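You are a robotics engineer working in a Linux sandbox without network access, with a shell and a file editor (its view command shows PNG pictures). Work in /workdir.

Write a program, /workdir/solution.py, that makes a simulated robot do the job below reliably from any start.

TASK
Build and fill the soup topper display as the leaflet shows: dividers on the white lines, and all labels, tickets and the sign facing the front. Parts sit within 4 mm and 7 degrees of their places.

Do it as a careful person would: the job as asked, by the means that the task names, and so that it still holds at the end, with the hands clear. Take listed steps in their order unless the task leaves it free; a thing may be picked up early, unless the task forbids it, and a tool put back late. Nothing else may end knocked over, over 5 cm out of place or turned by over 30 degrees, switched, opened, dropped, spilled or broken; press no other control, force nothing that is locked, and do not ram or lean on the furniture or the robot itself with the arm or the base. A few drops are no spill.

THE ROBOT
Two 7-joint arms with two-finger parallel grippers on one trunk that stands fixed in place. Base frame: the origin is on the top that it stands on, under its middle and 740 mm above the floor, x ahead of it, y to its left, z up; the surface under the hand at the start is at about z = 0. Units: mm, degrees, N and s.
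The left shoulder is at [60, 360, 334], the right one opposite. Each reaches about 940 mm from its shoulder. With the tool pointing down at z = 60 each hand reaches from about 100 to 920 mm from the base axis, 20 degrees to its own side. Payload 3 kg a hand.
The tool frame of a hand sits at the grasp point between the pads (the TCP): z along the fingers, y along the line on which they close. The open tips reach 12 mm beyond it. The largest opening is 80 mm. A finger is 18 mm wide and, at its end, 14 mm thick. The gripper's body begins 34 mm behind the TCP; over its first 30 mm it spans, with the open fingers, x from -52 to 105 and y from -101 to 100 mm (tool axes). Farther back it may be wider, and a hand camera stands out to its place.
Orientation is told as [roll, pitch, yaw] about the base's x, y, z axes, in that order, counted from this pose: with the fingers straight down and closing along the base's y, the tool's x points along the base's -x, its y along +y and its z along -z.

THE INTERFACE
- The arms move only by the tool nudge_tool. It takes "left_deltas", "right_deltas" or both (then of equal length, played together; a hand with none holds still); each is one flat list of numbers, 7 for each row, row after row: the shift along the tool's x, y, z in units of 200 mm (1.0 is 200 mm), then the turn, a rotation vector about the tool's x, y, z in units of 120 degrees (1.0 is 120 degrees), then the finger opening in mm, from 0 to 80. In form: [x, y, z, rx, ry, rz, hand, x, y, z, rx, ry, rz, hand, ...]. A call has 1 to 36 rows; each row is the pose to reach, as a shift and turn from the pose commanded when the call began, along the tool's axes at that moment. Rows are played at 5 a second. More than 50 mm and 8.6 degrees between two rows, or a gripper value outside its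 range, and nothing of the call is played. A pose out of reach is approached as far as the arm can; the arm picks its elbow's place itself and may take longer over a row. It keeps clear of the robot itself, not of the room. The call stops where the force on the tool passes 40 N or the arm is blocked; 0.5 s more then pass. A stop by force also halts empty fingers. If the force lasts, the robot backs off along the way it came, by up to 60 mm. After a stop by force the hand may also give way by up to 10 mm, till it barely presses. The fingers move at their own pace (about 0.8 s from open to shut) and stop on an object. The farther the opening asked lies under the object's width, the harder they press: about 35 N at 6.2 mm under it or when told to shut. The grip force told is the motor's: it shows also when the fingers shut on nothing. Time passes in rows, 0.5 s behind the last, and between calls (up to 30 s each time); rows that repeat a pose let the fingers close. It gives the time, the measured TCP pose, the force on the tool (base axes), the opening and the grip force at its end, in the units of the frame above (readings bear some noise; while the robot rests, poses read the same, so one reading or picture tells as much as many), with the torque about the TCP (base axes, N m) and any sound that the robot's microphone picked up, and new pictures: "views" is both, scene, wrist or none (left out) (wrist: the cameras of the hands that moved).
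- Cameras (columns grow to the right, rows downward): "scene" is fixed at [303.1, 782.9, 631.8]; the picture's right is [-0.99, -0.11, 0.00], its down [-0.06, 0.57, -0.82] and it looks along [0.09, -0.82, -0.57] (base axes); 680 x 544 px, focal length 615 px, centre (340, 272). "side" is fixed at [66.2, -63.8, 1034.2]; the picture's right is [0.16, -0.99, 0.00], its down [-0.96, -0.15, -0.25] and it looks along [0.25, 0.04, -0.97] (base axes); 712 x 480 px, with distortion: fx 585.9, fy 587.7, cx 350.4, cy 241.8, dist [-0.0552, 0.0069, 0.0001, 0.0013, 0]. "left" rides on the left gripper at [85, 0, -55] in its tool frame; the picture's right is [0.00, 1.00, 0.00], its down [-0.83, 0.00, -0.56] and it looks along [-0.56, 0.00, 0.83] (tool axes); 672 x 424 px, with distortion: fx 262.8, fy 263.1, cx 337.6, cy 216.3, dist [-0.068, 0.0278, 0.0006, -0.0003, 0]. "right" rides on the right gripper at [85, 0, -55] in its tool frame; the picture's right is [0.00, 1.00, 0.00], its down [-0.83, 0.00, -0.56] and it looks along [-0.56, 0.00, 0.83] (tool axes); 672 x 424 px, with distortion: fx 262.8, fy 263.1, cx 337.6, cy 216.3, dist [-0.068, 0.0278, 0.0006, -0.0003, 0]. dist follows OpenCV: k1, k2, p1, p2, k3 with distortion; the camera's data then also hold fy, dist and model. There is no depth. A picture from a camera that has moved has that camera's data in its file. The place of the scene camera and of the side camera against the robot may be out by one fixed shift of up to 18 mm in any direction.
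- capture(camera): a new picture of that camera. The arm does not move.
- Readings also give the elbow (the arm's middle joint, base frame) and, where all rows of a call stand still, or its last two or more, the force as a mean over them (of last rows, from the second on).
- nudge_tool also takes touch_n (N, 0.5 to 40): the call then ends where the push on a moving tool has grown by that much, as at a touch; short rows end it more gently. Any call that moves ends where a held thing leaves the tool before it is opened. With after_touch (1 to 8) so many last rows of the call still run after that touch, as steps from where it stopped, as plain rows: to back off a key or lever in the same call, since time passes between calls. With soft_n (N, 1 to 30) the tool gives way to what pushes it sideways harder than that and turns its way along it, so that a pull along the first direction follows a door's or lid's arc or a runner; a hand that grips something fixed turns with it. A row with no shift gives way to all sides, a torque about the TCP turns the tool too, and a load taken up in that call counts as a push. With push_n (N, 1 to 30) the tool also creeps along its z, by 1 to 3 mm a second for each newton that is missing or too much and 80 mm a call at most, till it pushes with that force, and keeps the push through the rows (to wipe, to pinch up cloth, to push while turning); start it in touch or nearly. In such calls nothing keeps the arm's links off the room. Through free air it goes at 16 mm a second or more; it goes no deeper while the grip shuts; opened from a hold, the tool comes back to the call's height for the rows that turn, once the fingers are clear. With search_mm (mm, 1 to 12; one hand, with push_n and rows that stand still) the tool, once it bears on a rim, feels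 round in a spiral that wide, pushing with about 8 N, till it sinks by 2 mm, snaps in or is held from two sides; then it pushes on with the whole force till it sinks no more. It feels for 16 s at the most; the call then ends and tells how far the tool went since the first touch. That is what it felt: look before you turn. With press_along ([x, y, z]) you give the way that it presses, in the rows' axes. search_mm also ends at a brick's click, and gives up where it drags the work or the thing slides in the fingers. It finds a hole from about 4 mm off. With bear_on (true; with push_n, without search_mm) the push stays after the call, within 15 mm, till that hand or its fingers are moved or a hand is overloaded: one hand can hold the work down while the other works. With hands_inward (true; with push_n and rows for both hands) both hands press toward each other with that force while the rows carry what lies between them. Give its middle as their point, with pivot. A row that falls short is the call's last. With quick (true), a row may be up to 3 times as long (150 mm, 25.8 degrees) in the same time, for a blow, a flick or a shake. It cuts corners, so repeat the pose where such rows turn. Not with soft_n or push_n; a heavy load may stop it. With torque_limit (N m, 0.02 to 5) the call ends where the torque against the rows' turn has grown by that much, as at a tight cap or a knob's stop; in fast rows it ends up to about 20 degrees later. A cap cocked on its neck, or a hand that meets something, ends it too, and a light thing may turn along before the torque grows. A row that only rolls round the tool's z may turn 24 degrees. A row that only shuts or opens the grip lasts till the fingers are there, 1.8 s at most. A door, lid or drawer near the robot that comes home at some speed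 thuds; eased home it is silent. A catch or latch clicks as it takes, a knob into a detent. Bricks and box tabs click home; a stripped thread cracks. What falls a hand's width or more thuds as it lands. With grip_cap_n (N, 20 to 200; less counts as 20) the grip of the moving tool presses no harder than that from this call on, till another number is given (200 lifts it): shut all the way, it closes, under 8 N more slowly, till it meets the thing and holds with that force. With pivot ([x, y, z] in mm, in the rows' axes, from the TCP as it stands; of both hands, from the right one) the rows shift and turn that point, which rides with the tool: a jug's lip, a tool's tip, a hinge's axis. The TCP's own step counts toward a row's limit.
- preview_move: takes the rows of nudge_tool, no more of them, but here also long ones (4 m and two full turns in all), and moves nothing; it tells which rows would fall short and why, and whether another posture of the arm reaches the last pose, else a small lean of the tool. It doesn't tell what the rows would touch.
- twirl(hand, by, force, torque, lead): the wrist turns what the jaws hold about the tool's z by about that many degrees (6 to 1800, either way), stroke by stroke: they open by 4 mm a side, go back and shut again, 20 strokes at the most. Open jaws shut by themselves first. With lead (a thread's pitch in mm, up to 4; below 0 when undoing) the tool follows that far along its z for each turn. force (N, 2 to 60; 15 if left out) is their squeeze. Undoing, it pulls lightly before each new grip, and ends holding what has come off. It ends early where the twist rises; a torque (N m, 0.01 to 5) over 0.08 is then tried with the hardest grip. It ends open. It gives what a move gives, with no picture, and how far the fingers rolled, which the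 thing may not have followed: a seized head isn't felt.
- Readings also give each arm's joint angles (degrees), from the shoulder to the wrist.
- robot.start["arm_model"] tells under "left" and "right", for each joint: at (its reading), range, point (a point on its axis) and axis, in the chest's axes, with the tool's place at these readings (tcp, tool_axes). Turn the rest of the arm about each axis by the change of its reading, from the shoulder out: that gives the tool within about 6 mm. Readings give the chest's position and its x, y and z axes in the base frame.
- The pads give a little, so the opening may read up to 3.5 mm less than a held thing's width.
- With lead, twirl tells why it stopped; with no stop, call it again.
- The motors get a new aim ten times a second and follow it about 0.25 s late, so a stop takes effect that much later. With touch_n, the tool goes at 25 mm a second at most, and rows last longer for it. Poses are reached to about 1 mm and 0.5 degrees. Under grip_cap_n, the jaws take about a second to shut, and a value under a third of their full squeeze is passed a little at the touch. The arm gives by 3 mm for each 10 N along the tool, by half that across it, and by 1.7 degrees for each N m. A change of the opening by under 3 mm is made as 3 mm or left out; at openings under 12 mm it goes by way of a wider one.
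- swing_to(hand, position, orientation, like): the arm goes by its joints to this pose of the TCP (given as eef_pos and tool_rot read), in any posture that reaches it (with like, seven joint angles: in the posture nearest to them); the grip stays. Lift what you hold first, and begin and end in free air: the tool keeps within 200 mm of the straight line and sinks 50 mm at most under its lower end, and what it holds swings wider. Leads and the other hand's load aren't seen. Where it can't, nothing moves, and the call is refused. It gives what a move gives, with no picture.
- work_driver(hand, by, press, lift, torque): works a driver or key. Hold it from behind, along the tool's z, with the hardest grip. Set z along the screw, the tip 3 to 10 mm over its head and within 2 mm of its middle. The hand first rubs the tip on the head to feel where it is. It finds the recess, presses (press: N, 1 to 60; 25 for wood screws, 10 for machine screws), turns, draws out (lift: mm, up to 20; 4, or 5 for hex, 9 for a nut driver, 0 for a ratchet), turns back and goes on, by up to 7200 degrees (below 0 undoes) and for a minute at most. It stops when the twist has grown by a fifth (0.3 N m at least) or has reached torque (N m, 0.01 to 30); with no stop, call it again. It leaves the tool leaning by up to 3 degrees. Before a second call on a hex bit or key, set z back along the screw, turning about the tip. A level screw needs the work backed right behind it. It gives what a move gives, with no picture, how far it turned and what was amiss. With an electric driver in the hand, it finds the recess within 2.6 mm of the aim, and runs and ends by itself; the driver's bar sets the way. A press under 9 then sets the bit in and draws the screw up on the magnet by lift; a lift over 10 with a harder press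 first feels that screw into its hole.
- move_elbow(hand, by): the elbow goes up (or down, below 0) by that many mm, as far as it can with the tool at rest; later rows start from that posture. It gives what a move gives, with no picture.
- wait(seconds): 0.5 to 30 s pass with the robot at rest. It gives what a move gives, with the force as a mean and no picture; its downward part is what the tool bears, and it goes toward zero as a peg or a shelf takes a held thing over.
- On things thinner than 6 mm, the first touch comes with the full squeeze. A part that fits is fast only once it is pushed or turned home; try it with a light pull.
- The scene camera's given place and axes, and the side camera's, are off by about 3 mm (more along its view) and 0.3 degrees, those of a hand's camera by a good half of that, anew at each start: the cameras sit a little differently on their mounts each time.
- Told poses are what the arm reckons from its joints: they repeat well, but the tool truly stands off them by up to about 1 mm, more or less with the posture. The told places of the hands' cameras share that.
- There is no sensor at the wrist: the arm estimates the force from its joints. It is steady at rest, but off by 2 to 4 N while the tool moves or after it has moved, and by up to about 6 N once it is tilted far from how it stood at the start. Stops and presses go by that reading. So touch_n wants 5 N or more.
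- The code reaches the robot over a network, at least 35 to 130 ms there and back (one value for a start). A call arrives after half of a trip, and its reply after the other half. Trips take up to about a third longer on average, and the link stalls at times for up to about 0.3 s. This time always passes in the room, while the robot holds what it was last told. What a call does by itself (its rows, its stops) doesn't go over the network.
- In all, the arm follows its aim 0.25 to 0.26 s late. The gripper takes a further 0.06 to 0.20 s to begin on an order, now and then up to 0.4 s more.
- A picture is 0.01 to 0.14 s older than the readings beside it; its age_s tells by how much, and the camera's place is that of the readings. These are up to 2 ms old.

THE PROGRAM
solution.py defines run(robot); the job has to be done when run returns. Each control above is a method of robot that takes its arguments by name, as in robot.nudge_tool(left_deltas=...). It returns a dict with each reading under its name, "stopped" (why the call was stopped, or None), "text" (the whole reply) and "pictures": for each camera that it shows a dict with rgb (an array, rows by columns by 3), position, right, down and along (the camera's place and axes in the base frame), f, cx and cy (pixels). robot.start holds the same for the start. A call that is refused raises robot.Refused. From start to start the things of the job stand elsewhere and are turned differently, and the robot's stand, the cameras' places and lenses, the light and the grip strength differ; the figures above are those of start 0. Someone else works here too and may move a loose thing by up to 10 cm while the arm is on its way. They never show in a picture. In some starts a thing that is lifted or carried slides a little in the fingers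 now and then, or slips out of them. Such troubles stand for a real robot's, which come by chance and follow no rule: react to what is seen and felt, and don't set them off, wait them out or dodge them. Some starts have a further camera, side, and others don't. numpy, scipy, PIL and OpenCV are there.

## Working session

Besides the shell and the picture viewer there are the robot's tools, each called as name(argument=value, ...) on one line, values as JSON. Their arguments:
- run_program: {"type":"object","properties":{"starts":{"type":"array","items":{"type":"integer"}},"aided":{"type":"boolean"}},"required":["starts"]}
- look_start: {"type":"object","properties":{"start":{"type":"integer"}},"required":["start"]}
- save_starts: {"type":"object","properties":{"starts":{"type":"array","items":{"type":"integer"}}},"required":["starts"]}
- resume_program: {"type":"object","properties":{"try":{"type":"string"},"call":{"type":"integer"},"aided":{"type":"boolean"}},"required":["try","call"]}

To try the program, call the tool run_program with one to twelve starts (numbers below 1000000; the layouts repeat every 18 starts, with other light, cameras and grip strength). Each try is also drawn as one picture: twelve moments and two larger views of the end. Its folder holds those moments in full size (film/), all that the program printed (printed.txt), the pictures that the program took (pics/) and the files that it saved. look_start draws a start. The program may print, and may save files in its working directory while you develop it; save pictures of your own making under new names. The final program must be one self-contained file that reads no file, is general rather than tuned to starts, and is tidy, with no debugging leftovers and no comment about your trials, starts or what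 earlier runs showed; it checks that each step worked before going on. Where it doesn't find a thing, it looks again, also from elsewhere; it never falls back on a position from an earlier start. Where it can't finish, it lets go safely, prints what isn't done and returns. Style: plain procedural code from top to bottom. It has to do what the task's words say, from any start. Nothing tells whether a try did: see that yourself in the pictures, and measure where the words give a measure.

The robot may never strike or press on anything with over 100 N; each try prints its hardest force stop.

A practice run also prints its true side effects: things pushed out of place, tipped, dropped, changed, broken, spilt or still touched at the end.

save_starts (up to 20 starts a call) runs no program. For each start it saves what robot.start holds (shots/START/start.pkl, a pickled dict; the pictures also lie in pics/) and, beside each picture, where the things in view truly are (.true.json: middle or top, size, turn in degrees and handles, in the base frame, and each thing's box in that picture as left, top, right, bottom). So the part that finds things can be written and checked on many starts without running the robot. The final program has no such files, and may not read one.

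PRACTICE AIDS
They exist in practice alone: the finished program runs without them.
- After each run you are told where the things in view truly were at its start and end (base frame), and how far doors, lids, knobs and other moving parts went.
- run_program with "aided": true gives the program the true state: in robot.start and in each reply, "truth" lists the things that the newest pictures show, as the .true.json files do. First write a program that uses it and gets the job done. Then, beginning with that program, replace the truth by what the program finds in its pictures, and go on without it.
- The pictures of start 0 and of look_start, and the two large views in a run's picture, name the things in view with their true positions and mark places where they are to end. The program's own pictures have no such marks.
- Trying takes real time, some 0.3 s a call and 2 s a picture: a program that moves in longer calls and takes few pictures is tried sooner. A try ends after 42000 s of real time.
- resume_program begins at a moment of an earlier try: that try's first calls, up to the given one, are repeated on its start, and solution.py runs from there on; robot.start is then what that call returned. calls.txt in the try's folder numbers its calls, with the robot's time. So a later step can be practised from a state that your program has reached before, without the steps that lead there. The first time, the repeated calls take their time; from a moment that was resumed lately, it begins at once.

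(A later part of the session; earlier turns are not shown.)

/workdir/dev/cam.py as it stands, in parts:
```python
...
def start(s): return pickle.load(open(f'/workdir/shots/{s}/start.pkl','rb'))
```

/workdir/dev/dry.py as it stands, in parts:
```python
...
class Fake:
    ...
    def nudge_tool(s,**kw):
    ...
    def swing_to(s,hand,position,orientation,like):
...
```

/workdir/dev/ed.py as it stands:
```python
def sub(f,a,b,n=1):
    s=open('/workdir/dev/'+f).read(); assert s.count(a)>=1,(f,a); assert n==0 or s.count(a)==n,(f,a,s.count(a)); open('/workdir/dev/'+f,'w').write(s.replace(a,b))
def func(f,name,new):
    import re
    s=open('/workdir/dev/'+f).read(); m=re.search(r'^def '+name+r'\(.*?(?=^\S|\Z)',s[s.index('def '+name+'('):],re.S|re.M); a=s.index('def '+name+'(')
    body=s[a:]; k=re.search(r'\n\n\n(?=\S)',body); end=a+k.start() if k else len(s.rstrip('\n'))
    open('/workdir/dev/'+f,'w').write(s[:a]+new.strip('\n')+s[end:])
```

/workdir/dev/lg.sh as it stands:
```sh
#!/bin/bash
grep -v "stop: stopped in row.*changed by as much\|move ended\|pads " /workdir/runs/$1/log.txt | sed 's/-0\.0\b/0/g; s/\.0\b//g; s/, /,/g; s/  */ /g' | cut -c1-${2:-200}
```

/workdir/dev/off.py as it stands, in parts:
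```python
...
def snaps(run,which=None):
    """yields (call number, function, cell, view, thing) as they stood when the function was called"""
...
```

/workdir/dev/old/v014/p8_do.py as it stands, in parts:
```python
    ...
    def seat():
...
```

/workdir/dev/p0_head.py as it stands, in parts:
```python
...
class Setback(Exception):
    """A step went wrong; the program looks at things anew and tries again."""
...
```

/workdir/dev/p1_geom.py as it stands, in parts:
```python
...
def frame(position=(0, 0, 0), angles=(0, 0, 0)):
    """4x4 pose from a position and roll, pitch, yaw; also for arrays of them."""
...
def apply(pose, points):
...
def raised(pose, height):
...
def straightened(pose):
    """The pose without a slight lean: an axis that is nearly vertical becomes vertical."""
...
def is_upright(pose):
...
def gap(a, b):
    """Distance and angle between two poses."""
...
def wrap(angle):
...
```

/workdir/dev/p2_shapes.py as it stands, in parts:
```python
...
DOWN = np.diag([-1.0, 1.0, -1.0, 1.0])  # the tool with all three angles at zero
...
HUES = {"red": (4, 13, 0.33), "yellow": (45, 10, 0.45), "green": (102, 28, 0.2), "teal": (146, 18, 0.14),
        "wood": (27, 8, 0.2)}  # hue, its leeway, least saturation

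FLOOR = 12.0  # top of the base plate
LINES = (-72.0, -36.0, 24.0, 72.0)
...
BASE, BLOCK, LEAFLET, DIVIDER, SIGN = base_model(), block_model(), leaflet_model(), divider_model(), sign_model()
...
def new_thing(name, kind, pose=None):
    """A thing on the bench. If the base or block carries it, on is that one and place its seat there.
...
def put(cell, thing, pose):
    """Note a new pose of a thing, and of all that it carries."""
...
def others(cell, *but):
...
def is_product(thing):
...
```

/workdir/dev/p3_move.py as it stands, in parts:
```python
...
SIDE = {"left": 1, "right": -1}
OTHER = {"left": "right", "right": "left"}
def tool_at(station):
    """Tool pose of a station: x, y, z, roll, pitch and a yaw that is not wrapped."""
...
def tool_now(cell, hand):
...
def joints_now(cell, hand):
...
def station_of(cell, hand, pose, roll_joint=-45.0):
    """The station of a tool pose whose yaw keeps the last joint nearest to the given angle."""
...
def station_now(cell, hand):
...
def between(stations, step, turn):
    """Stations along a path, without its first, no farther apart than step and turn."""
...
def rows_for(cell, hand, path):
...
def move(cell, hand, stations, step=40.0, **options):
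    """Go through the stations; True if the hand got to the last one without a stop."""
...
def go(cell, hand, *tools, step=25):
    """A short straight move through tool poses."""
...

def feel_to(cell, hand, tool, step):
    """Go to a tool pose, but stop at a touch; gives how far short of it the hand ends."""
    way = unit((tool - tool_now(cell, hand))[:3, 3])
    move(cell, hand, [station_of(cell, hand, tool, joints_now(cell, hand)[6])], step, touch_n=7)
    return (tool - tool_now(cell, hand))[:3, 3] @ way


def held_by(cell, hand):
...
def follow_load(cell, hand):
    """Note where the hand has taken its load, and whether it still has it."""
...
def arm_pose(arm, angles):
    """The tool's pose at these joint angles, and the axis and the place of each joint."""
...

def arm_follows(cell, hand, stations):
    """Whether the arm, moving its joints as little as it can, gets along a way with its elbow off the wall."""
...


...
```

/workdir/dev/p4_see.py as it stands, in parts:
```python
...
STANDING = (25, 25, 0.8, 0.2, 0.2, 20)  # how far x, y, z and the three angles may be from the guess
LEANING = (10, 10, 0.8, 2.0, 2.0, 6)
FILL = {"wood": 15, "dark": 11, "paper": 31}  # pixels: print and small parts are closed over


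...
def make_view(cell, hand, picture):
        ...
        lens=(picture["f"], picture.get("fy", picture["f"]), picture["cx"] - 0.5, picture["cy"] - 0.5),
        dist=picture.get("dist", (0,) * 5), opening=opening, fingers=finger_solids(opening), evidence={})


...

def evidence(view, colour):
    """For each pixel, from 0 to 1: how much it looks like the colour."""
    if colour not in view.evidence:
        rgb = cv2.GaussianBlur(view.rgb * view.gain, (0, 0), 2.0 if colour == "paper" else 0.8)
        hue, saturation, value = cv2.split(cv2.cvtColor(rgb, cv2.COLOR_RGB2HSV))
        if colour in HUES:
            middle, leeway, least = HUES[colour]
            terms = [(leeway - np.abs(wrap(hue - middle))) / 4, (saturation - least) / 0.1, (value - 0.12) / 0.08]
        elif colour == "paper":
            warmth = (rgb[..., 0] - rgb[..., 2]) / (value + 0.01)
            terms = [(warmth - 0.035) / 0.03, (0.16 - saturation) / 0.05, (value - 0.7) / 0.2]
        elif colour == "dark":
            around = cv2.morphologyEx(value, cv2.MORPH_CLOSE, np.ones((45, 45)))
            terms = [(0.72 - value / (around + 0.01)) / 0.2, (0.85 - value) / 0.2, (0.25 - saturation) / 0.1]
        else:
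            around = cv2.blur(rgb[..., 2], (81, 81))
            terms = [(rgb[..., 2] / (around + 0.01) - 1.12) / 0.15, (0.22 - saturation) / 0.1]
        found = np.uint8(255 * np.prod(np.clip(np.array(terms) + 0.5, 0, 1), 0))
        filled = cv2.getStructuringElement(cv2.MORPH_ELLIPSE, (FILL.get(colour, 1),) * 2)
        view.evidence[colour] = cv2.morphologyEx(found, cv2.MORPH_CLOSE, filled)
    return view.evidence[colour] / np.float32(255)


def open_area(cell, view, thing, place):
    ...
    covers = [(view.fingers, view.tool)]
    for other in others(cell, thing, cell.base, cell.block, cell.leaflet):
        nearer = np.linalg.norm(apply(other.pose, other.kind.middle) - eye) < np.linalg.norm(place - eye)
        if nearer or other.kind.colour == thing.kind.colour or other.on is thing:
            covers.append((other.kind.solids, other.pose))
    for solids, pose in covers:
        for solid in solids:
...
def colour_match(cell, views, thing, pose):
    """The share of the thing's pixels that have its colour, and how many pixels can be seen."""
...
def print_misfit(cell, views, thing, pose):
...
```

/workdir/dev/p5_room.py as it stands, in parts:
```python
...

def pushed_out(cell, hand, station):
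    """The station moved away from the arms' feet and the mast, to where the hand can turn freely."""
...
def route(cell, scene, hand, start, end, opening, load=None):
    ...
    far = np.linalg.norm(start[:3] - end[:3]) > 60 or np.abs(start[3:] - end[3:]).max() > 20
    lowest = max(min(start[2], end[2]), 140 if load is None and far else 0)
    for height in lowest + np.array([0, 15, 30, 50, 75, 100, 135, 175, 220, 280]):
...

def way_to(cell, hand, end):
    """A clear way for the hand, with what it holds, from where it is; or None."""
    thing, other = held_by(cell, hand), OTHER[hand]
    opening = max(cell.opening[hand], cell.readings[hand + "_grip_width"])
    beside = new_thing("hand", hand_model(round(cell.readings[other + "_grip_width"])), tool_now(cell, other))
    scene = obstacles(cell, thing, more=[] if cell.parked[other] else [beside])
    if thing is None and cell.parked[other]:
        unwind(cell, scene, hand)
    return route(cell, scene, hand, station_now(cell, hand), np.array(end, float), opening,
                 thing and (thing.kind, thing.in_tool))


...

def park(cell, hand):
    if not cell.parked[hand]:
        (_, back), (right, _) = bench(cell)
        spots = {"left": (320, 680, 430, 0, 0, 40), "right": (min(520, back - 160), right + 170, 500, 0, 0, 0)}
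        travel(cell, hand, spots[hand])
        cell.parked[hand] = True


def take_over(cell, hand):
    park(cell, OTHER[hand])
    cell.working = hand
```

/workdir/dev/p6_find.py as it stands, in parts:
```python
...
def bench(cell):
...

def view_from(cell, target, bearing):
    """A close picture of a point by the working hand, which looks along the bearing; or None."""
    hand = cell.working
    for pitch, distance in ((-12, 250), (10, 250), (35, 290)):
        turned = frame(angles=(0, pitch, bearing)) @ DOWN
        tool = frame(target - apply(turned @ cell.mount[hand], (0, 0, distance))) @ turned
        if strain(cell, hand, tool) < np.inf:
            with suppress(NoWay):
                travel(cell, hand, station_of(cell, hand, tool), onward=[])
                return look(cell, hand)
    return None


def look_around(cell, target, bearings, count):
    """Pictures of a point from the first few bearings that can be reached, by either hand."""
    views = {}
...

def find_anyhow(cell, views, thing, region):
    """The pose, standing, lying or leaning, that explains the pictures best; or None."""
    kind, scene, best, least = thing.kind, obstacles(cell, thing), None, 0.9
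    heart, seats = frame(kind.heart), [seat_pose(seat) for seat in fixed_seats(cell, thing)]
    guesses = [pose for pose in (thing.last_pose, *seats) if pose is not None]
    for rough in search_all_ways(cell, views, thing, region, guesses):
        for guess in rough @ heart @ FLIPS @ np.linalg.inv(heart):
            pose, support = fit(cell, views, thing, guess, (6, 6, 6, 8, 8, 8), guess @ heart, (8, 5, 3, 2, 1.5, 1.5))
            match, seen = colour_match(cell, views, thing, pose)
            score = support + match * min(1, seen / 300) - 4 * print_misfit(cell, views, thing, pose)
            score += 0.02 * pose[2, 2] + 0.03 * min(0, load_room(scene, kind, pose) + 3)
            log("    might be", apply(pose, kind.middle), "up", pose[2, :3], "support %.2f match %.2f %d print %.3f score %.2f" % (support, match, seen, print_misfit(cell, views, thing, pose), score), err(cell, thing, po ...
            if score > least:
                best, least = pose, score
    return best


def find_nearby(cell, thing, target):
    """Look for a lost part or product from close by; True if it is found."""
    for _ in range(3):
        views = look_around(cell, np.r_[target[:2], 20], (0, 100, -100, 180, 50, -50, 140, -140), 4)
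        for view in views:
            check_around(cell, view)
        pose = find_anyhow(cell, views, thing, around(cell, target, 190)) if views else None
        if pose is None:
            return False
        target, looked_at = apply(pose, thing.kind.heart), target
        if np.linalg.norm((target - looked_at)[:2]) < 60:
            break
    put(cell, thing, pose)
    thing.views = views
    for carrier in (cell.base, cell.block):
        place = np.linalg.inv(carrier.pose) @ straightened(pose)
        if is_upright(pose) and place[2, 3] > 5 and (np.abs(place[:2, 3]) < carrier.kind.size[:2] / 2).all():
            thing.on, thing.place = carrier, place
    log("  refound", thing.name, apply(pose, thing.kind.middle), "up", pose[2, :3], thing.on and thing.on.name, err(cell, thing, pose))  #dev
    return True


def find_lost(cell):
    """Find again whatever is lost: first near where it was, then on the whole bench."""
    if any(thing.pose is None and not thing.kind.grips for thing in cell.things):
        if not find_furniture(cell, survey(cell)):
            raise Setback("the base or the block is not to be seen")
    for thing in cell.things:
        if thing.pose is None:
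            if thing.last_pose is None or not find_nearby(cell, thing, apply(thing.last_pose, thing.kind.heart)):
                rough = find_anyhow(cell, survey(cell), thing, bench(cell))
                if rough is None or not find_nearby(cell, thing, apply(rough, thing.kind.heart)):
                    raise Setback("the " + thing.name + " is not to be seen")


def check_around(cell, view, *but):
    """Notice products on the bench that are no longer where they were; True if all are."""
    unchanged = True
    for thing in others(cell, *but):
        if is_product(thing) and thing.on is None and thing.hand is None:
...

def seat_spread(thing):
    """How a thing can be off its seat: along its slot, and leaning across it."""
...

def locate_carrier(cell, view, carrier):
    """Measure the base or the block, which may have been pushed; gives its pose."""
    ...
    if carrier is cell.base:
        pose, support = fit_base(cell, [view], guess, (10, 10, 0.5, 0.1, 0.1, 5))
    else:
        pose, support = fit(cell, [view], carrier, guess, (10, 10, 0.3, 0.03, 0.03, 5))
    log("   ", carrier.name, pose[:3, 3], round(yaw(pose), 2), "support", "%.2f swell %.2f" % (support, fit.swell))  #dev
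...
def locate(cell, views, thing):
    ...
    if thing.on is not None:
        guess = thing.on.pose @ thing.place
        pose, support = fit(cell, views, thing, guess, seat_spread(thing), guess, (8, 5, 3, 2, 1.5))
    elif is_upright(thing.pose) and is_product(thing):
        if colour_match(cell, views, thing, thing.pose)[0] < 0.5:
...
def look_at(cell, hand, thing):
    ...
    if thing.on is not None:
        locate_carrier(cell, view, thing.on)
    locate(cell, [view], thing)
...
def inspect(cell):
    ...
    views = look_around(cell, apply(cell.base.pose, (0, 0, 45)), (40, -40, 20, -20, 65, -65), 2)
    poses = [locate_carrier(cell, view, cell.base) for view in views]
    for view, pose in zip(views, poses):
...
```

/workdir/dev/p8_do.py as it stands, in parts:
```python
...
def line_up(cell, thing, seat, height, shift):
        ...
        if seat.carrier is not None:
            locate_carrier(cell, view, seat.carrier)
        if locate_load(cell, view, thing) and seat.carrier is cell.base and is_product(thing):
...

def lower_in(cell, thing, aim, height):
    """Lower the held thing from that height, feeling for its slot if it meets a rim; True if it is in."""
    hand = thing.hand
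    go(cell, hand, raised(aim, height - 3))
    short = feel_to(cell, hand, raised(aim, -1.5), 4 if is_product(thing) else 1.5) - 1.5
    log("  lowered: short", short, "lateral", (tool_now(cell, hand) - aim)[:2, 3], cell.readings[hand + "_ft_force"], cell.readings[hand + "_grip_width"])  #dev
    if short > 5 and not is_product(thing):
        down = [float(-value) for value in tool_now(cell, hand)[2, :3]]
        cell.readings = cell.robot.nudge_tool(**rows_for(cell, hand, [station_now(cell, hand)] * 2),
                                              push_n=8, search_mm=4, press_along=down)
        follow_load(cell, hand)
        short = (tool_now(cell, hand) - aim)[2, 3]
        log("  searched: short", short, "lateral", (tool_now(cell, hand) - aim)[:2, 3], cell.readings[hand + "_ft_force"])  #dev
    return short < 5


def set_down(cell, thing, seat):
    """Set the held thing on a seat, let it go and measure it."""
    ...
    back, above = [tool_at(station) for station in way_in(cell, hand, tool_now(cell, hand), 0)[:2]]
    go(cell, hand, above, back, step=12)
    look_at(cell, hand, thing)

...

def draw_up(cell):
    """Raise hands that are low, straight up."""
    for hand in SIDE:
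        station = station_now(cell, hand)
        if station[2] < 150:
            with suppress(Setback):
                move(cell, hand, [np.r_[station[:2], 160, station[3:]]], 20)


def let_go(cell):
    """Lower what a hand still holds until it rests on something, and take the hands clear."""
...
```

```bash
cd /workdir && mkdir -p dev/old/v015 && cp dev/p[0-9]_*.py dev/old/v015/ && cd dev && python3 - <<'E'
from ed import *
func('p3_move.py','arm_follows','''
def joints_for(cell, hand, angles, goal, free=np.ones(7)):
    """The nearest joint angles for a tool pose close by; None if out of reach or the elbow nears the wall."""
    arm, wall = cell.arm[hand], min(bench(cell)[1][0] + 120, cell.readings[hand + "_elbow"][1] - 10)
    for _ in range(2):
        tool, axes, points = arm_pose(arm, angles)
        turn = Rotation.from_matrix(goal[:3, :3] @ tool[:3, :3].T).as_rotvec()
        error = np.r_[(goal - tool)[:3, 3] / 1000, turn]
        rates = np.c_[np.cross(axes, tool[:3, 3] - points) / 1000, axes].T * free
        wanted = angles + np.degrees(np.linalg.pinv(rates) @ error)
        rates[:, wanted != np.clip(wanted, *arm.limits)] = 0
        angles = np.clip(angles + np.degrees(np.linalg.pinv(rates) @ error), *arm.limits)
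    if points[3, 1] < wall or np.linalg.norm(error[:3]) > 0.02 or np.linalg.norm(turn) > 0.1:
        if free.all(): log("   arm cannot follow", hand, goal[:3, 3], np.int32(angles), points[3, 1])  #dev
        return None
    return angles


def arm_follows(cell, hand, stations):
    """Whether the arm, moving its joints as little as it can, gets along a way."""
    angles = joints_now(cell, hand)
    for station in between([station_now(cell, hand), *stations], 40, 10):
        angles = joints_for(cell, hand, angles, tool_at(station))
        if angles is None:
            return False
    return True
''')
func('p5_room.py','unwind','''
def unwind(cell, hand, room):
    """Bring an arm that has wound itself up back to a posture with its elbow up, as far as the room allows."""
    arm, now, third = cell.arm[hand], joints_now(cell, hand), np.eye(7)[2]
    tool, angles = arm_pose(arm, now)[0], now
    while abs(angles[2]) > 3:
        trial = joints_for(cell, hand, angles - 3 * third * np.sign(angles), tool, 1 - third)
        if trial is None or np.dot(gap(tool, arm_pose(arm, (trial + now) / 2)[0]), (1, 3)) > room - 8:
            break
        angles = trial
    if abs(angles[2] - now[2]) > 12:
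        with suppress(cell.robot.Refused):
            cell.readings = cell.robot.swing_to(hand=hand, position=cell.readings[hand + "_eef_pos"],
                                                orientation=cell.readings[hand + "_tool_rot"], like=angles.tolist())
        follow_load(cell, hand)
        log("   unwound", np.int32(now), np.int32(angles), np.int32(joints_now(cell, hand)), "room", room)  #dev
''')
func('p5_room.py','way_to','''
def way_to(cell, hand, end):
    """A clear way for the hand, with what it holds, from where it is; or None."""
    thing, other = held_by(cell, hand), OTHER[hand]
    opening, load = max(cell.opening[hand], cell.readings[hand + "_grip_width"]), thing and (thing.kind, thing.in_tool)
    beside = new_thing("hand", hand_model(round(cell.readings[other + "_grip_width"])), tool_now(cell, other))
    scene = obstacles(cell, thing, more=[] if cell.parked[other] else [beside])
    if cell.parked[other]:
        unwind(cell, hand, room_at(cell, scene, hand, station_now(cell, hand), opening, load))
    return route(cell, scene, hand, station_now(cell, hand), np.array(end, float), opening, load)
''')
sub('p5_room.py','''    lowest = max(min(start[2], end[2]), 140 if load is None and far else 0)''','''    lowest = max(min(start[2], end[2]), safe_height(cell) if load is None and far else 0)''')
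sub('p5_room.py','''def pushed_out(''','''def safe_height(cell):
    """How high an empty hand travels: higher while a thing may be anywhere."""
    return 190 if any(thing.pose is None for thing in cell.things) else 140


def pushed_out(''')
func('p5_room.py','park','''
def park(cell, hand):
    """Take a hand out of the other one's way; an arm that cannot rise at once first goes aside."""
    if not cell.parked[hand]:
        (_, back), (right, _) = bench(cell)
        spots = {"left": (320, 680, 430, 0, 0, 40), "right": (min(520, back - 160), right + 170, 500, 0, 0, 0)}
        try:
            travel(cell, hand, spots[hand])
        except NoWay:
            travel(cell, hand, (450, 300 * SIDE[hand], 240, 0, 0, 0))
            travel(cell, hand, spots[hand])
        cell.parked[hand] = True
''')
# draw_up moves to p5
s=open('p8_do.py').read(); a=s.index('def draw_up'); b=s.index('def let_go'); open('p8_do.py','w').write(s[:a]+s[b:])
open('p5_room.py','a').write('''

def draw_up(cell):
    """Raise hands that are low, straight up."""
    for hand in SIDE:
        station, height = station_now(cell, hand), safe_height(cell)
        if station[2] < height - 3:
            with suppress(Setback):
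                move(cell, hand, [np.r_[station[:2], height + 10, station[3:]]], 20)
''')
func('p6_find.py','view_from','''
def view_from(cell, target, bearing):
    """A close picture of a point by the working hand, which looks along the bearing; or None."""
    hand = cell.working
    for pitch, nearest in ((-12, 250), (10, 250), (35, 290)):
        turned = frame(angles=(0, pitch, bearing)) @ DOWN
        camera = turned @ cell.mount[hand]
        distance = max(nearest, (safe_height(cell) + camera[2, 3] - target[2]) / -camera[2, 2])
        tool = frame(target - apply(camera, (0, 0, distance))) @ turned
        if strain(cell, hand, tool) < np.inf:
            with suppress(NoWay):
                travel(cell, hand, station_of(cell, hand, tool), onward=[])
                return look(cell, hand)
    return None
''')
sub('p6_find.py','''    if any(thing.pose is None and not thing.kind.grips for thing in cell.things):
        if not find_furniture(cell, survey(cell)):
            raise Setback("the base or the block is not to be seen")
''','''    lost = [thing for thing in cell.things if thing.pose is None]
    if lost:
        draw_up(cell)
    if any(not thing.kind.grips for thing in lost) and not find_furniture(cell, survey(cell)):
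        raise Setback("the base or the block is not to be seen")
''')
func('p8_do.py','lower_in','''
def lower_in(cell, thing, aim, height):
    """Lower the held thing from that height, feeling for its slot if it meets a rim; True if it is in."""
    hand = thing.hand
    go(cell, hand, raised(aim, height - 3))
    for force in (7, 10):
        short = feel_to(cell, hand, raised(aim, -1.5), 4 if is_product(thing) else 1.5, force) - 1.5
        log("  lowered: short", short, "lateral", (tool_now(cell, hand) - aim)[:2, 3], cell.readings[hand + "_ft_force"], cell.readings[hand + "_grip_width"])  #dev
        if short < 3 or is_product(thing):
            return short < 5
    down = [float(-value) for value in tool_now(cell, hand)[2, :3]]
    cell.readings = cell.robot.nudge_tool(**rows_for(cell, hand, [station_now(cell, hand)] * 2),
                                          push_n=8, search_mm=4, press_along=down)
    follow_load(cell, hand)
    log("  searched:", (tool_now(cell, hand) - aim)[:3, 3], cell.readings[hand + "_ft_force"])  #dev
    return (tool_now(cell, hand) - aim)[2, 3] < 4
''')
sub('p3_move.py','def feel_to(cell, hand, tool, step):','def feel_to(cell, hand, tool, step, force=7):')
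sub('p3_move.py','step, touch_n=7)','step, touch_n=force)')
sub('p8_do.py','''    go(cell, hand, above, back, step=12)
    look_at(cell, hand, thing)''','''    with suppress(Setback):
        go(cell, hand, above, back, step=12)
    look_at(cell, hand, thing)''')
E
cd /workdir && dev/lg.sh 015_start12 | grep -n -B3 -A3 "searched" | head -60; python3 dev/calls.py 015_start12 1 2 | head -5; cat dev/calls.py
```

```text
20-[28] held divider 0.78 0.93 [0.5,0,-0.1,0,0.4,0] px 0.4 ERR [-0.9,0.1,0.5] -0.2 tilt 0.5/0 
21-[28] off aim [-0.6,-0.1,-0.4,-0.2,0.1,-0.2]
22-[30] lowered: short 13.4 lateral [0,0.4] [-0.4,-1.4,0.1] 4.1
23:[31] searched: short 0.5 lateral [0.4,-2.9] [12.8,-2.1,7.9]
24-[33] SETBACK the right hand was stopped
25-[34] STEP divider [0,24] 87.6 
26-[34] try divider right [344.3,214.1,40.7,0,0,-13.5] [417.7,31.9,42.3,0,0.2,0] width 4 cost 0.1 room 8.1
--
62-[65] off aim [0.3,-0.4,0.6,0,-0.3,-0.1]
63-[67] lowered: short 11 lateral [-0.1,0.1] [-2.1,0,-0.1] 4.1
64-[68] stop: stopped in row 2 (right hand): it sank and bears again,or is held from two sides; the commanded pose is now the measured one
65:[68] searched: short 0 lateral [1.9,-2.5] [-0.5,-0.6,0.4]
66-[71] block [361.6,273.4,-0.4] -13.4 support 1.00 swell -0.73
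67-[71] divider [359.8,252.4,9.4] -13.4 support 1 ERR [1.8,-0.7,-0.6] -0.4 tilt 0.3/0
68-[73] unwound [42,42,24,96,-22,46,90] [59,35,4,96,-3,47,79] (0.72801098892803,0.3162277298902611)
--
79-[90] off aim [-0.1,0.5,-0.3,-0.4,-0.1,0.2]
80-[92] lowered: short 12.7 lateral [0.2,0.1] [-0.6,-1.8,-0.7] 4.1
81-[93] stop: stopped in row 2 (right hand): it sank and bears again,or is held from two sides; the commanded pose is now the measured one
82:[93] searched: short 0.4 lateral [-0.8,-1.1] [-0.4,-0.5,0.4]
83-[96] base [419.1,5.1,-0.8] -0.6 support 0.93 swell -0.14
84-[96] divider [419.4,29.1,11.3] -0.5 support 0.9 ERR [1.3,0.4,-0.7] 0.5 tilt 0.8/1
85-[100] unwound [28,-9,20,158,4,18,4] [43,-8,3,158,-3,18,10] (0.3605551275463863,0.12627054945490204)
--
140-[169] off aim [-0.8,0.2,-0.4,0,-0.3,-0.3]
141-[171] lowered: short 10.4 lateral [0.2,0.3] [-1.2,-0.7,-0.5] 2.7
142-[172] stop: stopped in row 2 (right hand): it sank and bears again,or is held from two sides; the commanded pose is now the measured one
143:[172] searched: short 0.6 lateral [0.3,-0.4] [-1.3,-0.1,0.5]
144-[175] base [418.6,5.9,-0.6] -0.5 support 0.91 swell -0.09
145-[175] yellow ticket [339.6,1.2,11.7] -0.2 support 1 ERR [-0.2,1.1,-0.3] -0.2 tilt 0.6/0
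146-[179] unwound [26,-9,22,158,5,17,3] [44,-8,2,158,-3,17,9] (0.31622776601684016,0.10000000000748885)
1 nudge left 6 {} 1.9 [430.1, 280.1, 399.5] [-0.2, 30.0, -0.2] 79.9 0.0 [1.1, -2.2, 1.6] 
2 captu left 0 {} 
import sys,numpy as np
from load import load
R=[r for r in load(sys.argv[1],False)[1:] if not r[0].startswith('snap') and isinstance(r[2],dict)]
a,b=int(sys.argv[2]),int(sys.argv[3]); w=sys.argv[4] if len(sys.argv)>4 else None
for i in range(a,b+1):
    n,kw,r=R[i-1]
    h='left' if 'left_deltas' in kw or kw.get('camera')=='left' else 'right'
    rows=len(kw.get(h+'_deltas',[]))//7
    print(i,n[:5],h,rows,{k:v for k,v in kw.items() if 'deltas' not in k and k!='camera'},*[r.get(k) for k in ('time_s',h+'_eef_pos',h+'_tool_rot',h+'_grip_width',h+'_grasp_force',h+'_ft_force')] if n!='capture' else '',(r.get('stopped') or '')[:70])
    if w and r.get('truth') and n=='capture': print('     ',[(t['centre'],t['yaw'],t['tilt']) for t in r['truth'] if w in t['name']])
```

```bash
cd /workdir/dev && python3 - <<'E'
from ed import *
func('p4_see.py','evidence','''
def evidence(view, colour):
    """For each pixel, from 0 to 1: how much it looks like the colour."""
    if colour not in view.evidence:
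        rgb = cv2.GaussianBlur(view.rgb * view.gain, (0, 0), BLUR.get(colour, 0.8))
        hue, saturation, value = cv2.split(cv2.cvtColor(rgb, cv2.COLOR_RGB2HSV))
        if colour in HUES:
            middle, leeway, least = HUES[colour]
            terms = [(leeway - np.abs(wrap(hue - middle))) / 4, (saturation - least) / 0.1, (value - 0.12) / 0.08]
        elif colour in WHITES:
            warmth, (least, dimmest) = (rgb[..., 0] - rgb[..., 2]) / (value + 0.01), WHITES[colour]
            terms = [warmth / least - 1, (0.16 - saturation) / 0.05, (value - dimmest) / 0.2]
        else:
            around = cv2.morphologyEx(value, cv2.MORPH_CLOSE, np.ones((45, 45)))
            terms = [(0.72 - value / (around + 0.01)) / 0.2, (0.85 - value) / 0.2, (0.25 - saturation) / 0.1]
        found = np.uint8(255 * np.prod(np.clip(np.array(terms) + 0.5, 0, 1), 0))
        filled = cv2.getStructuringElement(cv2.MORPH_ELLIPSE, (FILL.get(colour, 1),) * 2)
        view.evidence[colour] = cv2.morphologyEx(found, cv2.MORPH_CLOSE, filled)
    return view.evidence[colour] / np.float32(255)
''')
sub('p4_see.py','''FILL = {"wood": 15, "dark": 11, "paper": 31}  # pixels: print and small parts are closed over''','''FILL = {"wood": 15, "dark": 11, "paper": 31}  # pixels: print and small parts are closed over
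BLUR = {"paper": 2.0, "white": 1.2}  # pixels: faint colours are taken from more of them''')
sub('p4_see.py','''LEANING = (10, 10, 0.8, 2.0, 2.0, 6)\n''','')
sub('p2_shapes.py','''        "wood": (27, 8, 0.2)}  # hue, its leeway, least saturation
''','''        "wood": (27, 8, 0.2)}  # hue, its leeway, least saturation
WHITES = {"paper": (0.035, 0.7), "white": (0.02, 0.4)}  # by how much warmer than the bench, least brightness
''')
sub('p4_see.py','''    for other in others(cell, thing, cell.base, cell.block, cell.leaflet):
        nearer = np.linalg.norm(apply(other.pose, other.kind.middle) - eye) < np.linalg.norm(place - eye)
        if nearer or other.kind.colour == thing.kind.colour or other.on is thing:
            covers.append((other.kind.solids, other.pose))
''','''    for other in others(cell, thing, cell.base, cell.block):
        nearer = np.linalg.norm(apply(other.pose, other.kind.middle) - eye) < np.linalg.norm(place - eye)
        alike = other.kind.colour == thing.kind.colour or thing.kind is DIVIDER
        if alike or other.on is thing or (nearer and other is not cell.leaflet):
            covers.append((other.kind.solids, other.pose))
''')
E
grep -n "LEANING" p*.py; cd /workdir; dev/lg.sh 015_start8 | grep -n "SLIP\|might be\|refound\|SETBACK" | head -30; cat dev/t26.py | head -5
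```

```text
39:[53] SLIP divider [419.7,30.2,102.3] 0
40:[53] SETBACK the divider left the fingers
41:[67] might be [400.9,129.3,1.3] up [-0.1,1,0.2] support 0.16 match 0.69 10383 print 0.000 score 0.69 ERR [-17.1,49.3,-29.7] -4.3 tilt 81.1/0
42:[67] might be [400.6,129.4,1.1] up [0.1,-1,0.2] support 0.16 match 0.69 10321 print 0.000 score 0.66 ERR [-17.4,49.4,-29.9] -4.6 tilt 79.6/0
43:[67] might be [400.9,129.2,1.4] up [-0.1,-1,-0.2] support 0.16 match 0.69 10371 print 0.000 score 0.68 ERR [-17.1,49.2,-29.6] -4.3 tilt 99.8/0
44:[67] might be [400.8,129.6,1.2] up [0.1,1,-0.2] support 0.15 match 0.69 10382 print 0.000 score 0.68 ERR [-17.2,49.6,-29.8] -4 tilt 99.7/0
45:[67] might be [393.4,132,-4] up [0.1,0.9,-0.4] support 0.11 match 0.71 8818 print 0.000 score 0.26 ERR [-24.6,52,-35] -15.5 tilt 116.4/0
46:[67] might be [393.9,132.8,-2.8] up [-0.2,-0.9,-0.4] support 0.12 match 0.71 8951 print 0.000 score 0.29 ERR [-24.1,52.8,-33.8] -15.3 tilt 113.8/0
47:[67] might be [393.9,133.2,-3.5] up [0.2,-0.9,0.4] support 0.11 match 0.71 9032 print 0.000 score 0.28 ERR [-24.1,53.2,-34.5] -15 tilt 68.9/0
48:[67] might be [394,133.2,-3.5] up [-0.2,0.9,0.4] support 0.11 match 0.71 9032 print 0.000 score 0.28 ERR [-24,53.2,-34.5] -15.1 tilt 68.9/0
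49:[67] might be [400.2,129.5,7.1] up [-0.1,1,-0.1] support 0.21 match 0.65 11161 print 0.000 score 0.86 ERR [-17.8,49.5,-23.9] -4.3 tilt 93.1/0
50:[67] might be [400.2,129.5,7.2] up [0.1,-1,-0.1] support 0.20 match 0.65 11160 print 0.000 score 0.85 ERR [-17.8,49.5,-23.8] -4.2 tilt 93.4/0
51:[67] might be [400.2,129.5,7] up [-0.1,-1,0.1] support 0.21 match 0.65 11157 print 0.000 score 0.86 ERR [-17.8,49.5,-24] -4.2 tilt 87.1/0
52:[67] might be [400.1,129.5,7.1] up [0.1,1,0] support 0.21 match 0.65 11161 print 0.000 score 0.86 ERR [-17.9,49.5,-23.9] -4.3 tilt 87.2/0
55:[91] might be [301.2,-102,22.5] up [-0.2,1,0.3] support 0.08 match 0.90 8142 print 0.000 score 0.98 ERR [-116.8,-134,-8.5] -29.2 tilt 75.5/0
56:[91] might be [302.2,-102.6,23.9] up [0.2,-0.9,0.3] support 0.07 match 0.90 8148 print 0.000 score 0.98 ERR [-115.8,-134.6,-7.1] -28.5 tilt 72.2/0
57:[91] might be [301.2,-102.1,22.5] up [-0.2,-1,-0.2] support 0.07 match 0.90 8141 print 0.000 score 0.97 ERR [-116.8,-134.1,-8.5] -29.1 tilt 104.4/0
58:[91] might be [302,-102.6,23.7] up [0.2,0.9,-0.3] support 0.07 match 0.90 8161 print 0.000 score 0.96 ERR [-116,-134.6,-7.3] -28.6 tilt 106.6/0
59:[91] might be [305.5,-105.8,22.7] up [0.2,0.9,-0.3] support 0.07 match 0.91 8088 print 0.000 score 0.98 ERR [-112.5,-137.8,-8.3] -28.3 tilt 105.9/0
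60:[91] might be [304.7,-105.2,22] up [-0.2,-1,-0.2] support 0.07 match 0.91 8092 print 0.000 score 0.98 ERR [-113.3,-137.2,-9] -28.3 tilt 104.2/0
61:[91] might be [304.7,-105.2,22] up [0.2,-1,0.2] support 0.07 match 0.91 8095 print 0.000 score 0.99 ERR [-113.3,-137.2,-9] -28.3 tilt 76.1/0
62:[91] might be [304.7,-105.7,22] up [-0.2,0.9,0.3] support 0.07 match 0.92 8052 print 0.000 score 0.99 ERR [-113.3,-137.7,-9] -28.3 tilt 73.1/0
63:[91] might be [304.9,-105.4,22.2] up [-0.2,1,0.3] support 0.08 match 0.91 8095 print 0.000 score 0.99 ERR [-113.1,-137.4,-8.8] -28.2 tilt 75/0
64:[91] might be [305,-105.4,22.2] up [0.2,-1,0.3] support 0.07 match 0.91 8095 print 0.000 score 0.99 ERR [-113,-137.4,-8.8] -28.2 tilt 75.2/0
65:[91] might be [304.9,-105.5,22.8] up [-0.2,-1,-0.3] support 0.08 match 0.91 8116 print 0.000 score 0.98 ERR [-113.1,-137.5,-8.2] -27.8 tilt 105/0
66:[91] might be [305,-104.9,22.8] up [0.2,0.9,-0.3] support 0.07 match 0.91 8088 print 0.000 score 0.97 ERR [-113,-136.9,-8.2] -27.3 tilt 107/0
71:[106] might be [329.4,-133,9.3] up [-0.1,1,0.2] support 0.05 match 0.74 12130 print 0.000 score 0.80 ERR [-88.6,-165,-21.7] 2.1 tilt 78.5/0
72:[106] might be [329.1,-133,8.8] up [0.1,-1,0.2] support 0.04 match 0.74 12124 print 0.000 score 0.79 ERR [-88.9,-165,-22.2] 1.8 tilt 79.1/0
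73:[106] might be [329,-133,8.6] up [-0.1,-1,-0.2] support 0.05 match 0.75 12082 print 0.000 score 0.78 ERR [-89,-165,-22.4] 1.6 tilt 101.4/0
74:[106] might be [329.1,-132.8,9] up [0.1,1,-0.2] support 0.05 match 0.74 12157 print 0.000 score 0.79 ERR [-88.9,-164.8,-22] 2.1 tilt 100.6/0
from off import *
def st(c): 
    v=c.max(1); return 'V %.2f warm %.3f(%.3f) g %.3f sat %.2f'%(np.median(v),np.median((c[:,0]-c[:,2])/v),np.std((c[:,0]-c[:,2])/v),np.median((c[:,1]-(c[:,0]+c[:,2])/2)/v),np.median(1-c.min(1)/v))
for run in sys.argv[1:]:
  k=0
```

```bash
cd /workdir/dev && python3 - <<'E'
from ed import *
func('p6_find.py','find_anyhow','''
def find_anyhow(cell, views, thing, region):
    """The pose, standing, lying or leaning, that explains the pictures best; or None."""
    kind, heart, scene, best, least = thing.kind, frame(thing.kind.heart), obstacles(cell, thing), None, 0.9
    guesses = [pose for pose in map(seat_pose, fixed_seats(cell, thing))
               if colour_match(cell, views, thing, pose)[0] > 0.4]
    for rough in search_all_ways(cell, views, thing, region, guesses):
        guesses += list(rough @ heart @ FLIPS @ np.linalg.inv(heart))
    for guess in guesses:
        pose, support = fit(cell, views, thing, guess, (6, 6, 6, 8, 8, 8), guess @ heart, (8, 5, 3, 2, 1.5, 1.5))
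        (match, seen), room = colour_match(cell, views, thing, pose), load_room(scene, kind, pose)
        score = support + match * min(1, seen / 300) - 4 * print_misfit(cell, views, thing, pose)
        score += 0.02 * pose[2, 2] - 0.03 * max(0, -3 - room, room - 5)  # it neither sinks into things nor floats
        log("    might be", apply(pose, kind.middle), "up", pose[2, :3], "support %.2f match %.2f %d print %.3f room %d score %.2f" % (support, match, seen, print_misfit(cell, views, thing, pose), room, score), err(cell, thing, pose))  #dev
        if score > least and support > 0.35:
            best, least = pose, score
    return best
''')
func('p6_find.py','find_nearby','''
def find_nearby(cell, thing, target):
    """Look for a lost part or product from close by; True if it is found."""
    for _ in range(3):
        views = look_around(cell, np.r_[target[:2], 20], (0, 100, -100, 180, 50, -50, 140, -140), 4)
        if not views:
            return False
        for view in views:
            check_around(cell, view)
        for carrier in (cell.base, cell.block):
            if np.linalg.norm((carrier.pose[:3, 3] - target)[:2]) < 180:
                locate_carrier(cell, views, carrier)
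        pose = find_anyhow(cell, views, thing, around(cell, target, 190))
        if pose is None:
            return False
        target, looked_at = apply(pose, thing.kind.heart), target
        if np.linalg.norm((target - looked_at)[:2]) < 60:
            break
    put(cell, thing, pose)
    thing.views = views
    for carrier in (cell.base, cell.block):
        place = np.linalg.inv(carrier.pose) @ straightened(pose)
        if is_upright(pose) and place[2, 3] > 5 and (np.abs(place[:2, 3]) < carrier.kind.size[:2] / 2).all():
            thing.on, thing.place = carrier, place
    log("  refound", thing.name, apply(pose, thing.kind.middle), "up", pose[2, :3], thing.on and thing.on.name, err(cell, thing, pose))  #dev
    return True


def places_to_look(cell, thing):
    """Where a lost thing may be: first where it was, then wherever its colour shows on the whole bench."""
    if thing.last_pose is not None:
        yield apply(thing.last_pose, thing.kind.heart)
    places = []
    for rough in search_all_ways(cell, survey(cell), thing, bench(cell), []):
        place = apply(rough, thing.kind.heart)
        if all(np.linalg.norm(place - other) > 80 for other in places):
            places.append(place)
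            yield place
''')
func('p6_find.py','find_lost','''
def find_lost(cell):
    """Find again whatever is lost."""
    lost = [thing for thing in cell.things if thing.pose is None]
    if lost:
        draw_up(cell)
    if any(not thing.kind.grips for thing in lost) and not find_furniture(cell, survey(cell)):
        raise Setback("the base or the block is not to be seen")
    for thing in cell.things:
        if thing.pose is None and not any(find_nearby(cell, thing, place) for place in places_to_look(cell, thing)):
            raise Setback("the " + thing.name + " is not to be seen")
''')
sub('p6_find.py','def locate_carrier(cell, view, carrier):','def locate_carrier(cell, views, carrier):')
sub('p6_find.py','fit_base(cell, [view], guess, (10, 10, 0.5','fit_base(cell, views, guess, (10, 10, 0.5')
sub('p6_find.py','fit(cell, [view], carrier, guess','fit(cell, views, carrier, guess')
sub('p6_find.py','locate_carrier(cell, view, thing.on)','locate_carrier(cell, [view], thing.on)')
sub('p6_find.py','locate_carrier(cell, view, cell.base)','locate_carrier(cell, [view], cell.base)')
sub('p8_do.py','locate_carrier(cell, view, seat.carrier)','locate_carrier(cell, [view], seat.carrier)')
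sub('p6_find.py','''        guess = thing.on.pose @ thing.place
        pose, support = fit(cell, views, thing, guess, seat_spread(thing), guess, (8, 5, 3, 2, 1.5))
''','''        pose, support = fit_in_seat(cell, views, thing)
''')
func('p6_find.py','seat_spread','''
def fit_in_seat(cell, views, thing):
    """Fit a thing that stands on the base or the block; it may be off along its slot, and lean across it."""
    guess, spread = thing.on.pose @ thing.place, (0.7, 1.5, 0.7, 0.5, 3, 1.5)
    if thing.kind is DIVIDER:
        spread = (10, 0.7, 0.7, 2.5, 1, 0.7)
    elif is_product(thing):
        spread = (4, 3, 0.7, 0.7, 0.7, 10)
    found = [fit(cell, views, thing, guess, spread, guess, (8, 5, 3, 2, 1.5))]
    if found[0][1] < 0.75:
        axes = [np.linspace(-2.5, 2.5, 15) * size if size > 1 else [0] for size in spread]
        found += [fit(cell, views, thing, guess, spread, guess, (3, 2, 1.5), start)
                  for view in views for start in best_shifts(cell, view, thing, guess, guess, axes)]
    return max(found, key=lambda pair: pair[1] - 0.005 * sum(gap(pair[0], guess)))
''')
E
cat > t27.py <<'E'
# replay find_anyhow calls: RUN [max]
import off; from off import *
off.VERB='v' in sys.argv
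k=0
for n,f,cell,v,t in snaps(sys.argv[1],'find_anyhow'):
    if len(cell.views)>4: continue
    t0=time.time(); p=find_anyhow(cell,cell.views,t,*cell.args[0])
    print(n,t.name,None if p is None else (np.round(apply(p,t.kind.middle)).tolist(),np.round(p[2,:3],1).tolist(),err(cell,t,p)),'%.0fs'%(time.time()-t0),flush=True)
    k+=1
    if k>=int(sys.argv[2]): break
E
export OMP_NUM_THREADS=1; python3 t27.py 015_start8 1 v | cut -c1-170; python3 t27.py 015_start12 2 v | cut -c1-170
```

```text
    might be [418.4, 30.8, 31.6] up [-0.0, 0.0, 1.0] support 0.84 match 0.89 8175 print 0.000 room 0 score 1.75 ERR [0.4, -1.2, 0.6] -0.3 tilt 0.8/0
    might be [418.4, 30.8, 31.6] up [0.0, -0.0, 1.0] support 0.84 match 0.89 8175 print 0.000 room 0 score 1.75 ERR [0.4, -1.2, 0.6] -0.3 tilt 0.8/0
    might be [606.6, 21.0, 100.1] up [-0.7, 0.7, 0.2] support 0.30 match 0.93 5683 print 0.000 room 5 score 1.23 ERR [188.6, -11.0, 69.1] 79.6 tilt 76.5/0
    might be [606.7, 21.3, 100.1] up [0.7, -0.7, 0.2] support 0.28 match 0.93 5633 print 0.000 room 5 score 1.22 ERR [188.7, -10.7, 69.1] 79.7 tilt 76.2/0
    might be [606.7, 21.4, 100.0] up [-0.7, -0.6, -0.2] support 0.30 match 0.93 5616 print 0.000 room 4 score 1.23 ERR [188.7, -10.6, 69.0] 79.6 tilt 103.5/0
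    might be [606.7, 21.3, 100.2] up [0.7, 0.7, -0.2] support 0.28 match 0.93 5626 print 0.000 room 5 score 1.21 ERR [188.7, -10.7, 69.2] 79.6 tilt 103.8/0
    might be [600.0, 29.7, 105.7] up [0.3, 0.6, 0.8] support 0.19 match 0.96 7437 print 0.000 room 28 score 0.46 ERR [182.0, -2.3, 74.7] 85.2 tilt 39.8/0
    might be [600.0, 29.7, 105.7] up [-0.3, -0.6, 0.8] support 0.19 match 0.96 7429 print 0.000 room 28 score 0.46 ERR [182.0, -2.3, 74.7] 85.2 tilt 39.8/0
    might be [600.0, 29.7, 105.7] up [0.3, -0.6, -0.8] support 0.19 match 0.96 7436 print 0.000 room 28 score 0.43 ERR [182.0, -2.3, 74.7] 85.2 tilt 140.2/0
    might be [600.0, 29.7, 105.7] up [-0.3, 0.6, -0.8] support 0.19 match 0.96 7437 print 0.000 room 28 score 0.43 ERR [182.0, -2.3, 74.7] 85.2 tilt 140.2/0
    might be [289.2, -125.3, 3.9] up [0.1, 1.0, -0.2] support 0.08 match 0.88 8372 print 0.000 room -9 score 0.76 ERR [-128.8, -157.3, -27.1] -30.9 tilt 103.7/0
    might be [289.2, -125.3, 3.9] up [-0.1, -1.0, -0.2] support 0.08 match 0.88 8357 print 0.000 room -9 score 0.76 ERR [-128.8, -157.3, -27.1] -30.9 tilt 103.3/0
    might be [289.2, -125.4, 3.9] up [0.1, -1.0, 0.2] support 0.08 match 0.88 8362 print 0.000 room -9 score 0.77 ERR [-128.8, -157.4, -27.1] -31.0 tilt 76.5/0
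    might be [289.2, -125.3, 3.9] up [-0.1, 1.0, 0.2] support 0.07 match 0.88 8364 print 0.000 room -9 score 0.76 ERR [-128.8, -157.3, -27.1] -31.0 tilt 76.5/0
67 divider ([418.0, 31.0, 32.0], [-0.0, 0.0, 1.0], 'ERR [0.4, -1.2, 0.6] -0.3 tilt 0.8/0') 3s
    might be [492.0, 244.1, 66.3] up [-0.0, -0.0, 1.0] support 0.26 match 0.73 20620 print 0.122 room -6 score 0.41 ERR [-5.0, 9.1, -16.7] 179.7 tilt 1.0/4
    might be [491.9, 244.1, 66.2] up [0.0, 0.0, 1.0] support 0.26 match 0.73 20611 print 0.045 room -6 score 0.71 ERR [-5.1, 9.1, -16.8] -0.2 tilt 1.0/4
    might be [487.7, 238.0, 167.5] up [-0.1, 0.1, -1.0] support 0.21 match 0.72 21539 print 0.118 room 30 score -0.32 ERR [-9.3, 3.0, 84.5] 176.5 tilt 173.9/4
    might be [487.7, 237.9, 167.5] up [0.1, -0.1, -1.0] support 0.21 match 0.72 21542 print 0.034 room 30 score 0.02 ERR [-9.3, 2.9, 84.5] -3.5 tilt 173.9/4
    might be [500.6, 247.0, 66.7] up [0.1, 0.1, 1.0] support 0.24 match 0.67 22047 print 0.052 room -10 score 0.49 ERR [3.6, 12.0, -16.3] -3.6 tilt 9.1/4
    might be [500.6, 247.0, 66.7] up [-0.1, -0.1, 1.0] support 0.24 match 0.67 22047 print 0.132 room -10 score 0.17 ERR [3.6, 12.0, -16.3] 176.4 tilt 9.1/4
    might be [486.6, 239.6, 167.2] up [0.1, -0.1, -1.0] support 0.23 match 0.69 21891 print 0.035 room 30 score 0.01 ERR [-10.4, 4.6, 84.2] -4.2 tilt 172.3/4
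    might be [486.7, 239.6, 167.2] up [-0.1, 0.1, -1.0] support 0.23 match 0.69 21890 print 0.126 room 30 score -0.35 ERR [-10.3, 4.6, 84.2] 175.8 tilt 172.3/4
    might be [682.3, 24.9, 70.5] up [0.1, 0.9, 0.4] support 0.00 match 0.63 1034 print 0.000 room -18 score 0.18 ERR [185.3, -210.1, -12.5] -148.1 tilt 65.4/4
    might be [682.3, 24.9, 70.5] up [-0.1, -0.9, 0.4] support 0.00 match 0.63 1034 print 0.000 room -18 score 0.18 ERR [185.3, -210.1, -12.5] 31.9 tilt 65.4/4
    might be [632.1, 100.7, 109.4] up [0.2, -0.8, -0.6] support 0.18 match 0.36 1955 print 0.000 room 0 score 0.53 ERR [135.1, -134.3, 26.4] -149.6 tilt 128.2/4
    might be [633.9, 102.6, 109.4] up [-0.3, 0.7, -0.6] support 0.15 match 0.37 1921 print 0.000 room -1 score 0.51 ERR [136.9, -132.4, 26.4] 32.2 tilt 127.6/4
405 sign None 3s
    might be [503.5, 234.8, 184.1] up [-0.1, 0.0, -1.0] support 0.48 match 0.82 25270 print -0.019 room 30 score 0.60 ERR [6.5, -0.2, 101.1] -0.1 tilt 176.1/4
    might be [503.5, 234.7, 184.1] up [0.1, -0.0, -1.0] support 0.47 match 0.82 25271 print 0.097 room 30 score 0.14 ERR [6.5, -0.3, 101.1] 179.9 tilt 176.1/4
    might be [496.6, 234.6, 82.5] up [-0.1, -0.0, 1.0] support 0.39 match 0.82 25254 print -0.019 room 3 score 1.30 ERR [-0.4, -0.4, -0.5] -0.1 tilt 3.9/4
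    might be [496.6, 234.6, 82.5] up [0.1, 0.0, 1.0] support 0.39 match 0.82 25254 print 0.097 room 3 score 0.84 ERR [-0.4, -0.4, -0.5] 179.9 tilt 3.9/4
    might be [494.8, 233.5, 78.6] up [0.1, 0.2, 1.0] support 0.17 match 0.70 22768 print 0.162 room -6 score 0.12 ERR [-2.2, -1.5, -4.4] -172.4 tilt 13.9/4
    might be [494.8, 233.5, 78.6] up [-0.1, -0.2, 1.0] support 0.17 match 0.70 22766 print 0.117 room -6 score 0.30 ERR [-2.2, -1.5, -4.4] 7.6 tilt 13.9/4
    might be [498.7, 262.0, 177.9] up [0.1, -0.3, -1.0] support 0.14 match 0.71 22721 print 0.162 room 30 score -0.57 ERR [1.7, 27.0, 94.9] -171.5 tilt 164.3/4
    might be [498.5, 262.2, 177.5] up [-0.1, 0.3, -1.0] support 0.14 match 0.71 22648 print 0.076 room 30 score -0.23 ERR [1.5, 27.2, 94.5] 8.7 tilt 163.9/4
    might be [686.6, 247.3, 93.2] up [-0.8, 0.1, 0.5] support 0.28 match 0.45 2947 print 0.004 room 0 score 0.72 ERR [189.6, 12.3, 10.2] 158.0 tilt 57.7/4
    might be [686.5, 247.3, 93.2] up [0.8, -0.1, 0.5] support 0.28 match 0.45 2948 print 0.022 room 0 score 0.65 ERR [189.5, 12.3, 10.2] -22.1 tilt 57.6/4
    might be [614.9, 294.1, 148.6] up [-0.8, -0.1, -0.6] support 0.14 match 0.44 3145 print 0.007 room -1 score 0.54 ERR [117.9, 59.1, 65.6] 156.0 tilt 124.2/4
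    might be [615.0, 293.9, 148.6] up [0.8, 0.1, -0.6] support 0.14 match 0.43 3173 print 0.025 room -2 score 0.46 ERR [118.0, 58.9, 65.6] -24.2 tilt 124.2/4
447 sign ([497.0, 235.0, 82.0], [-0.1, -0.0, 1.0], 'ERR [-0.4, -0.4, -0.5] -0.1 tilt 3.9/4') 3s
```

```bash
cd /workdir/dev && export OMP_NUM_THREADS=1; rm -f ../view/a.png; python3 t25.py 015_start8 67 >/dev/null; python3 -c "
import cv2; a=cv2.imread('/workdir/view/a.png'); cv2.imwrite('/workdir/view/a.png',cv2.resize(a,None,fx=.7,fy=.7,interpolation=cv2.INTER_AREA))"
```

```text
(no output)
```

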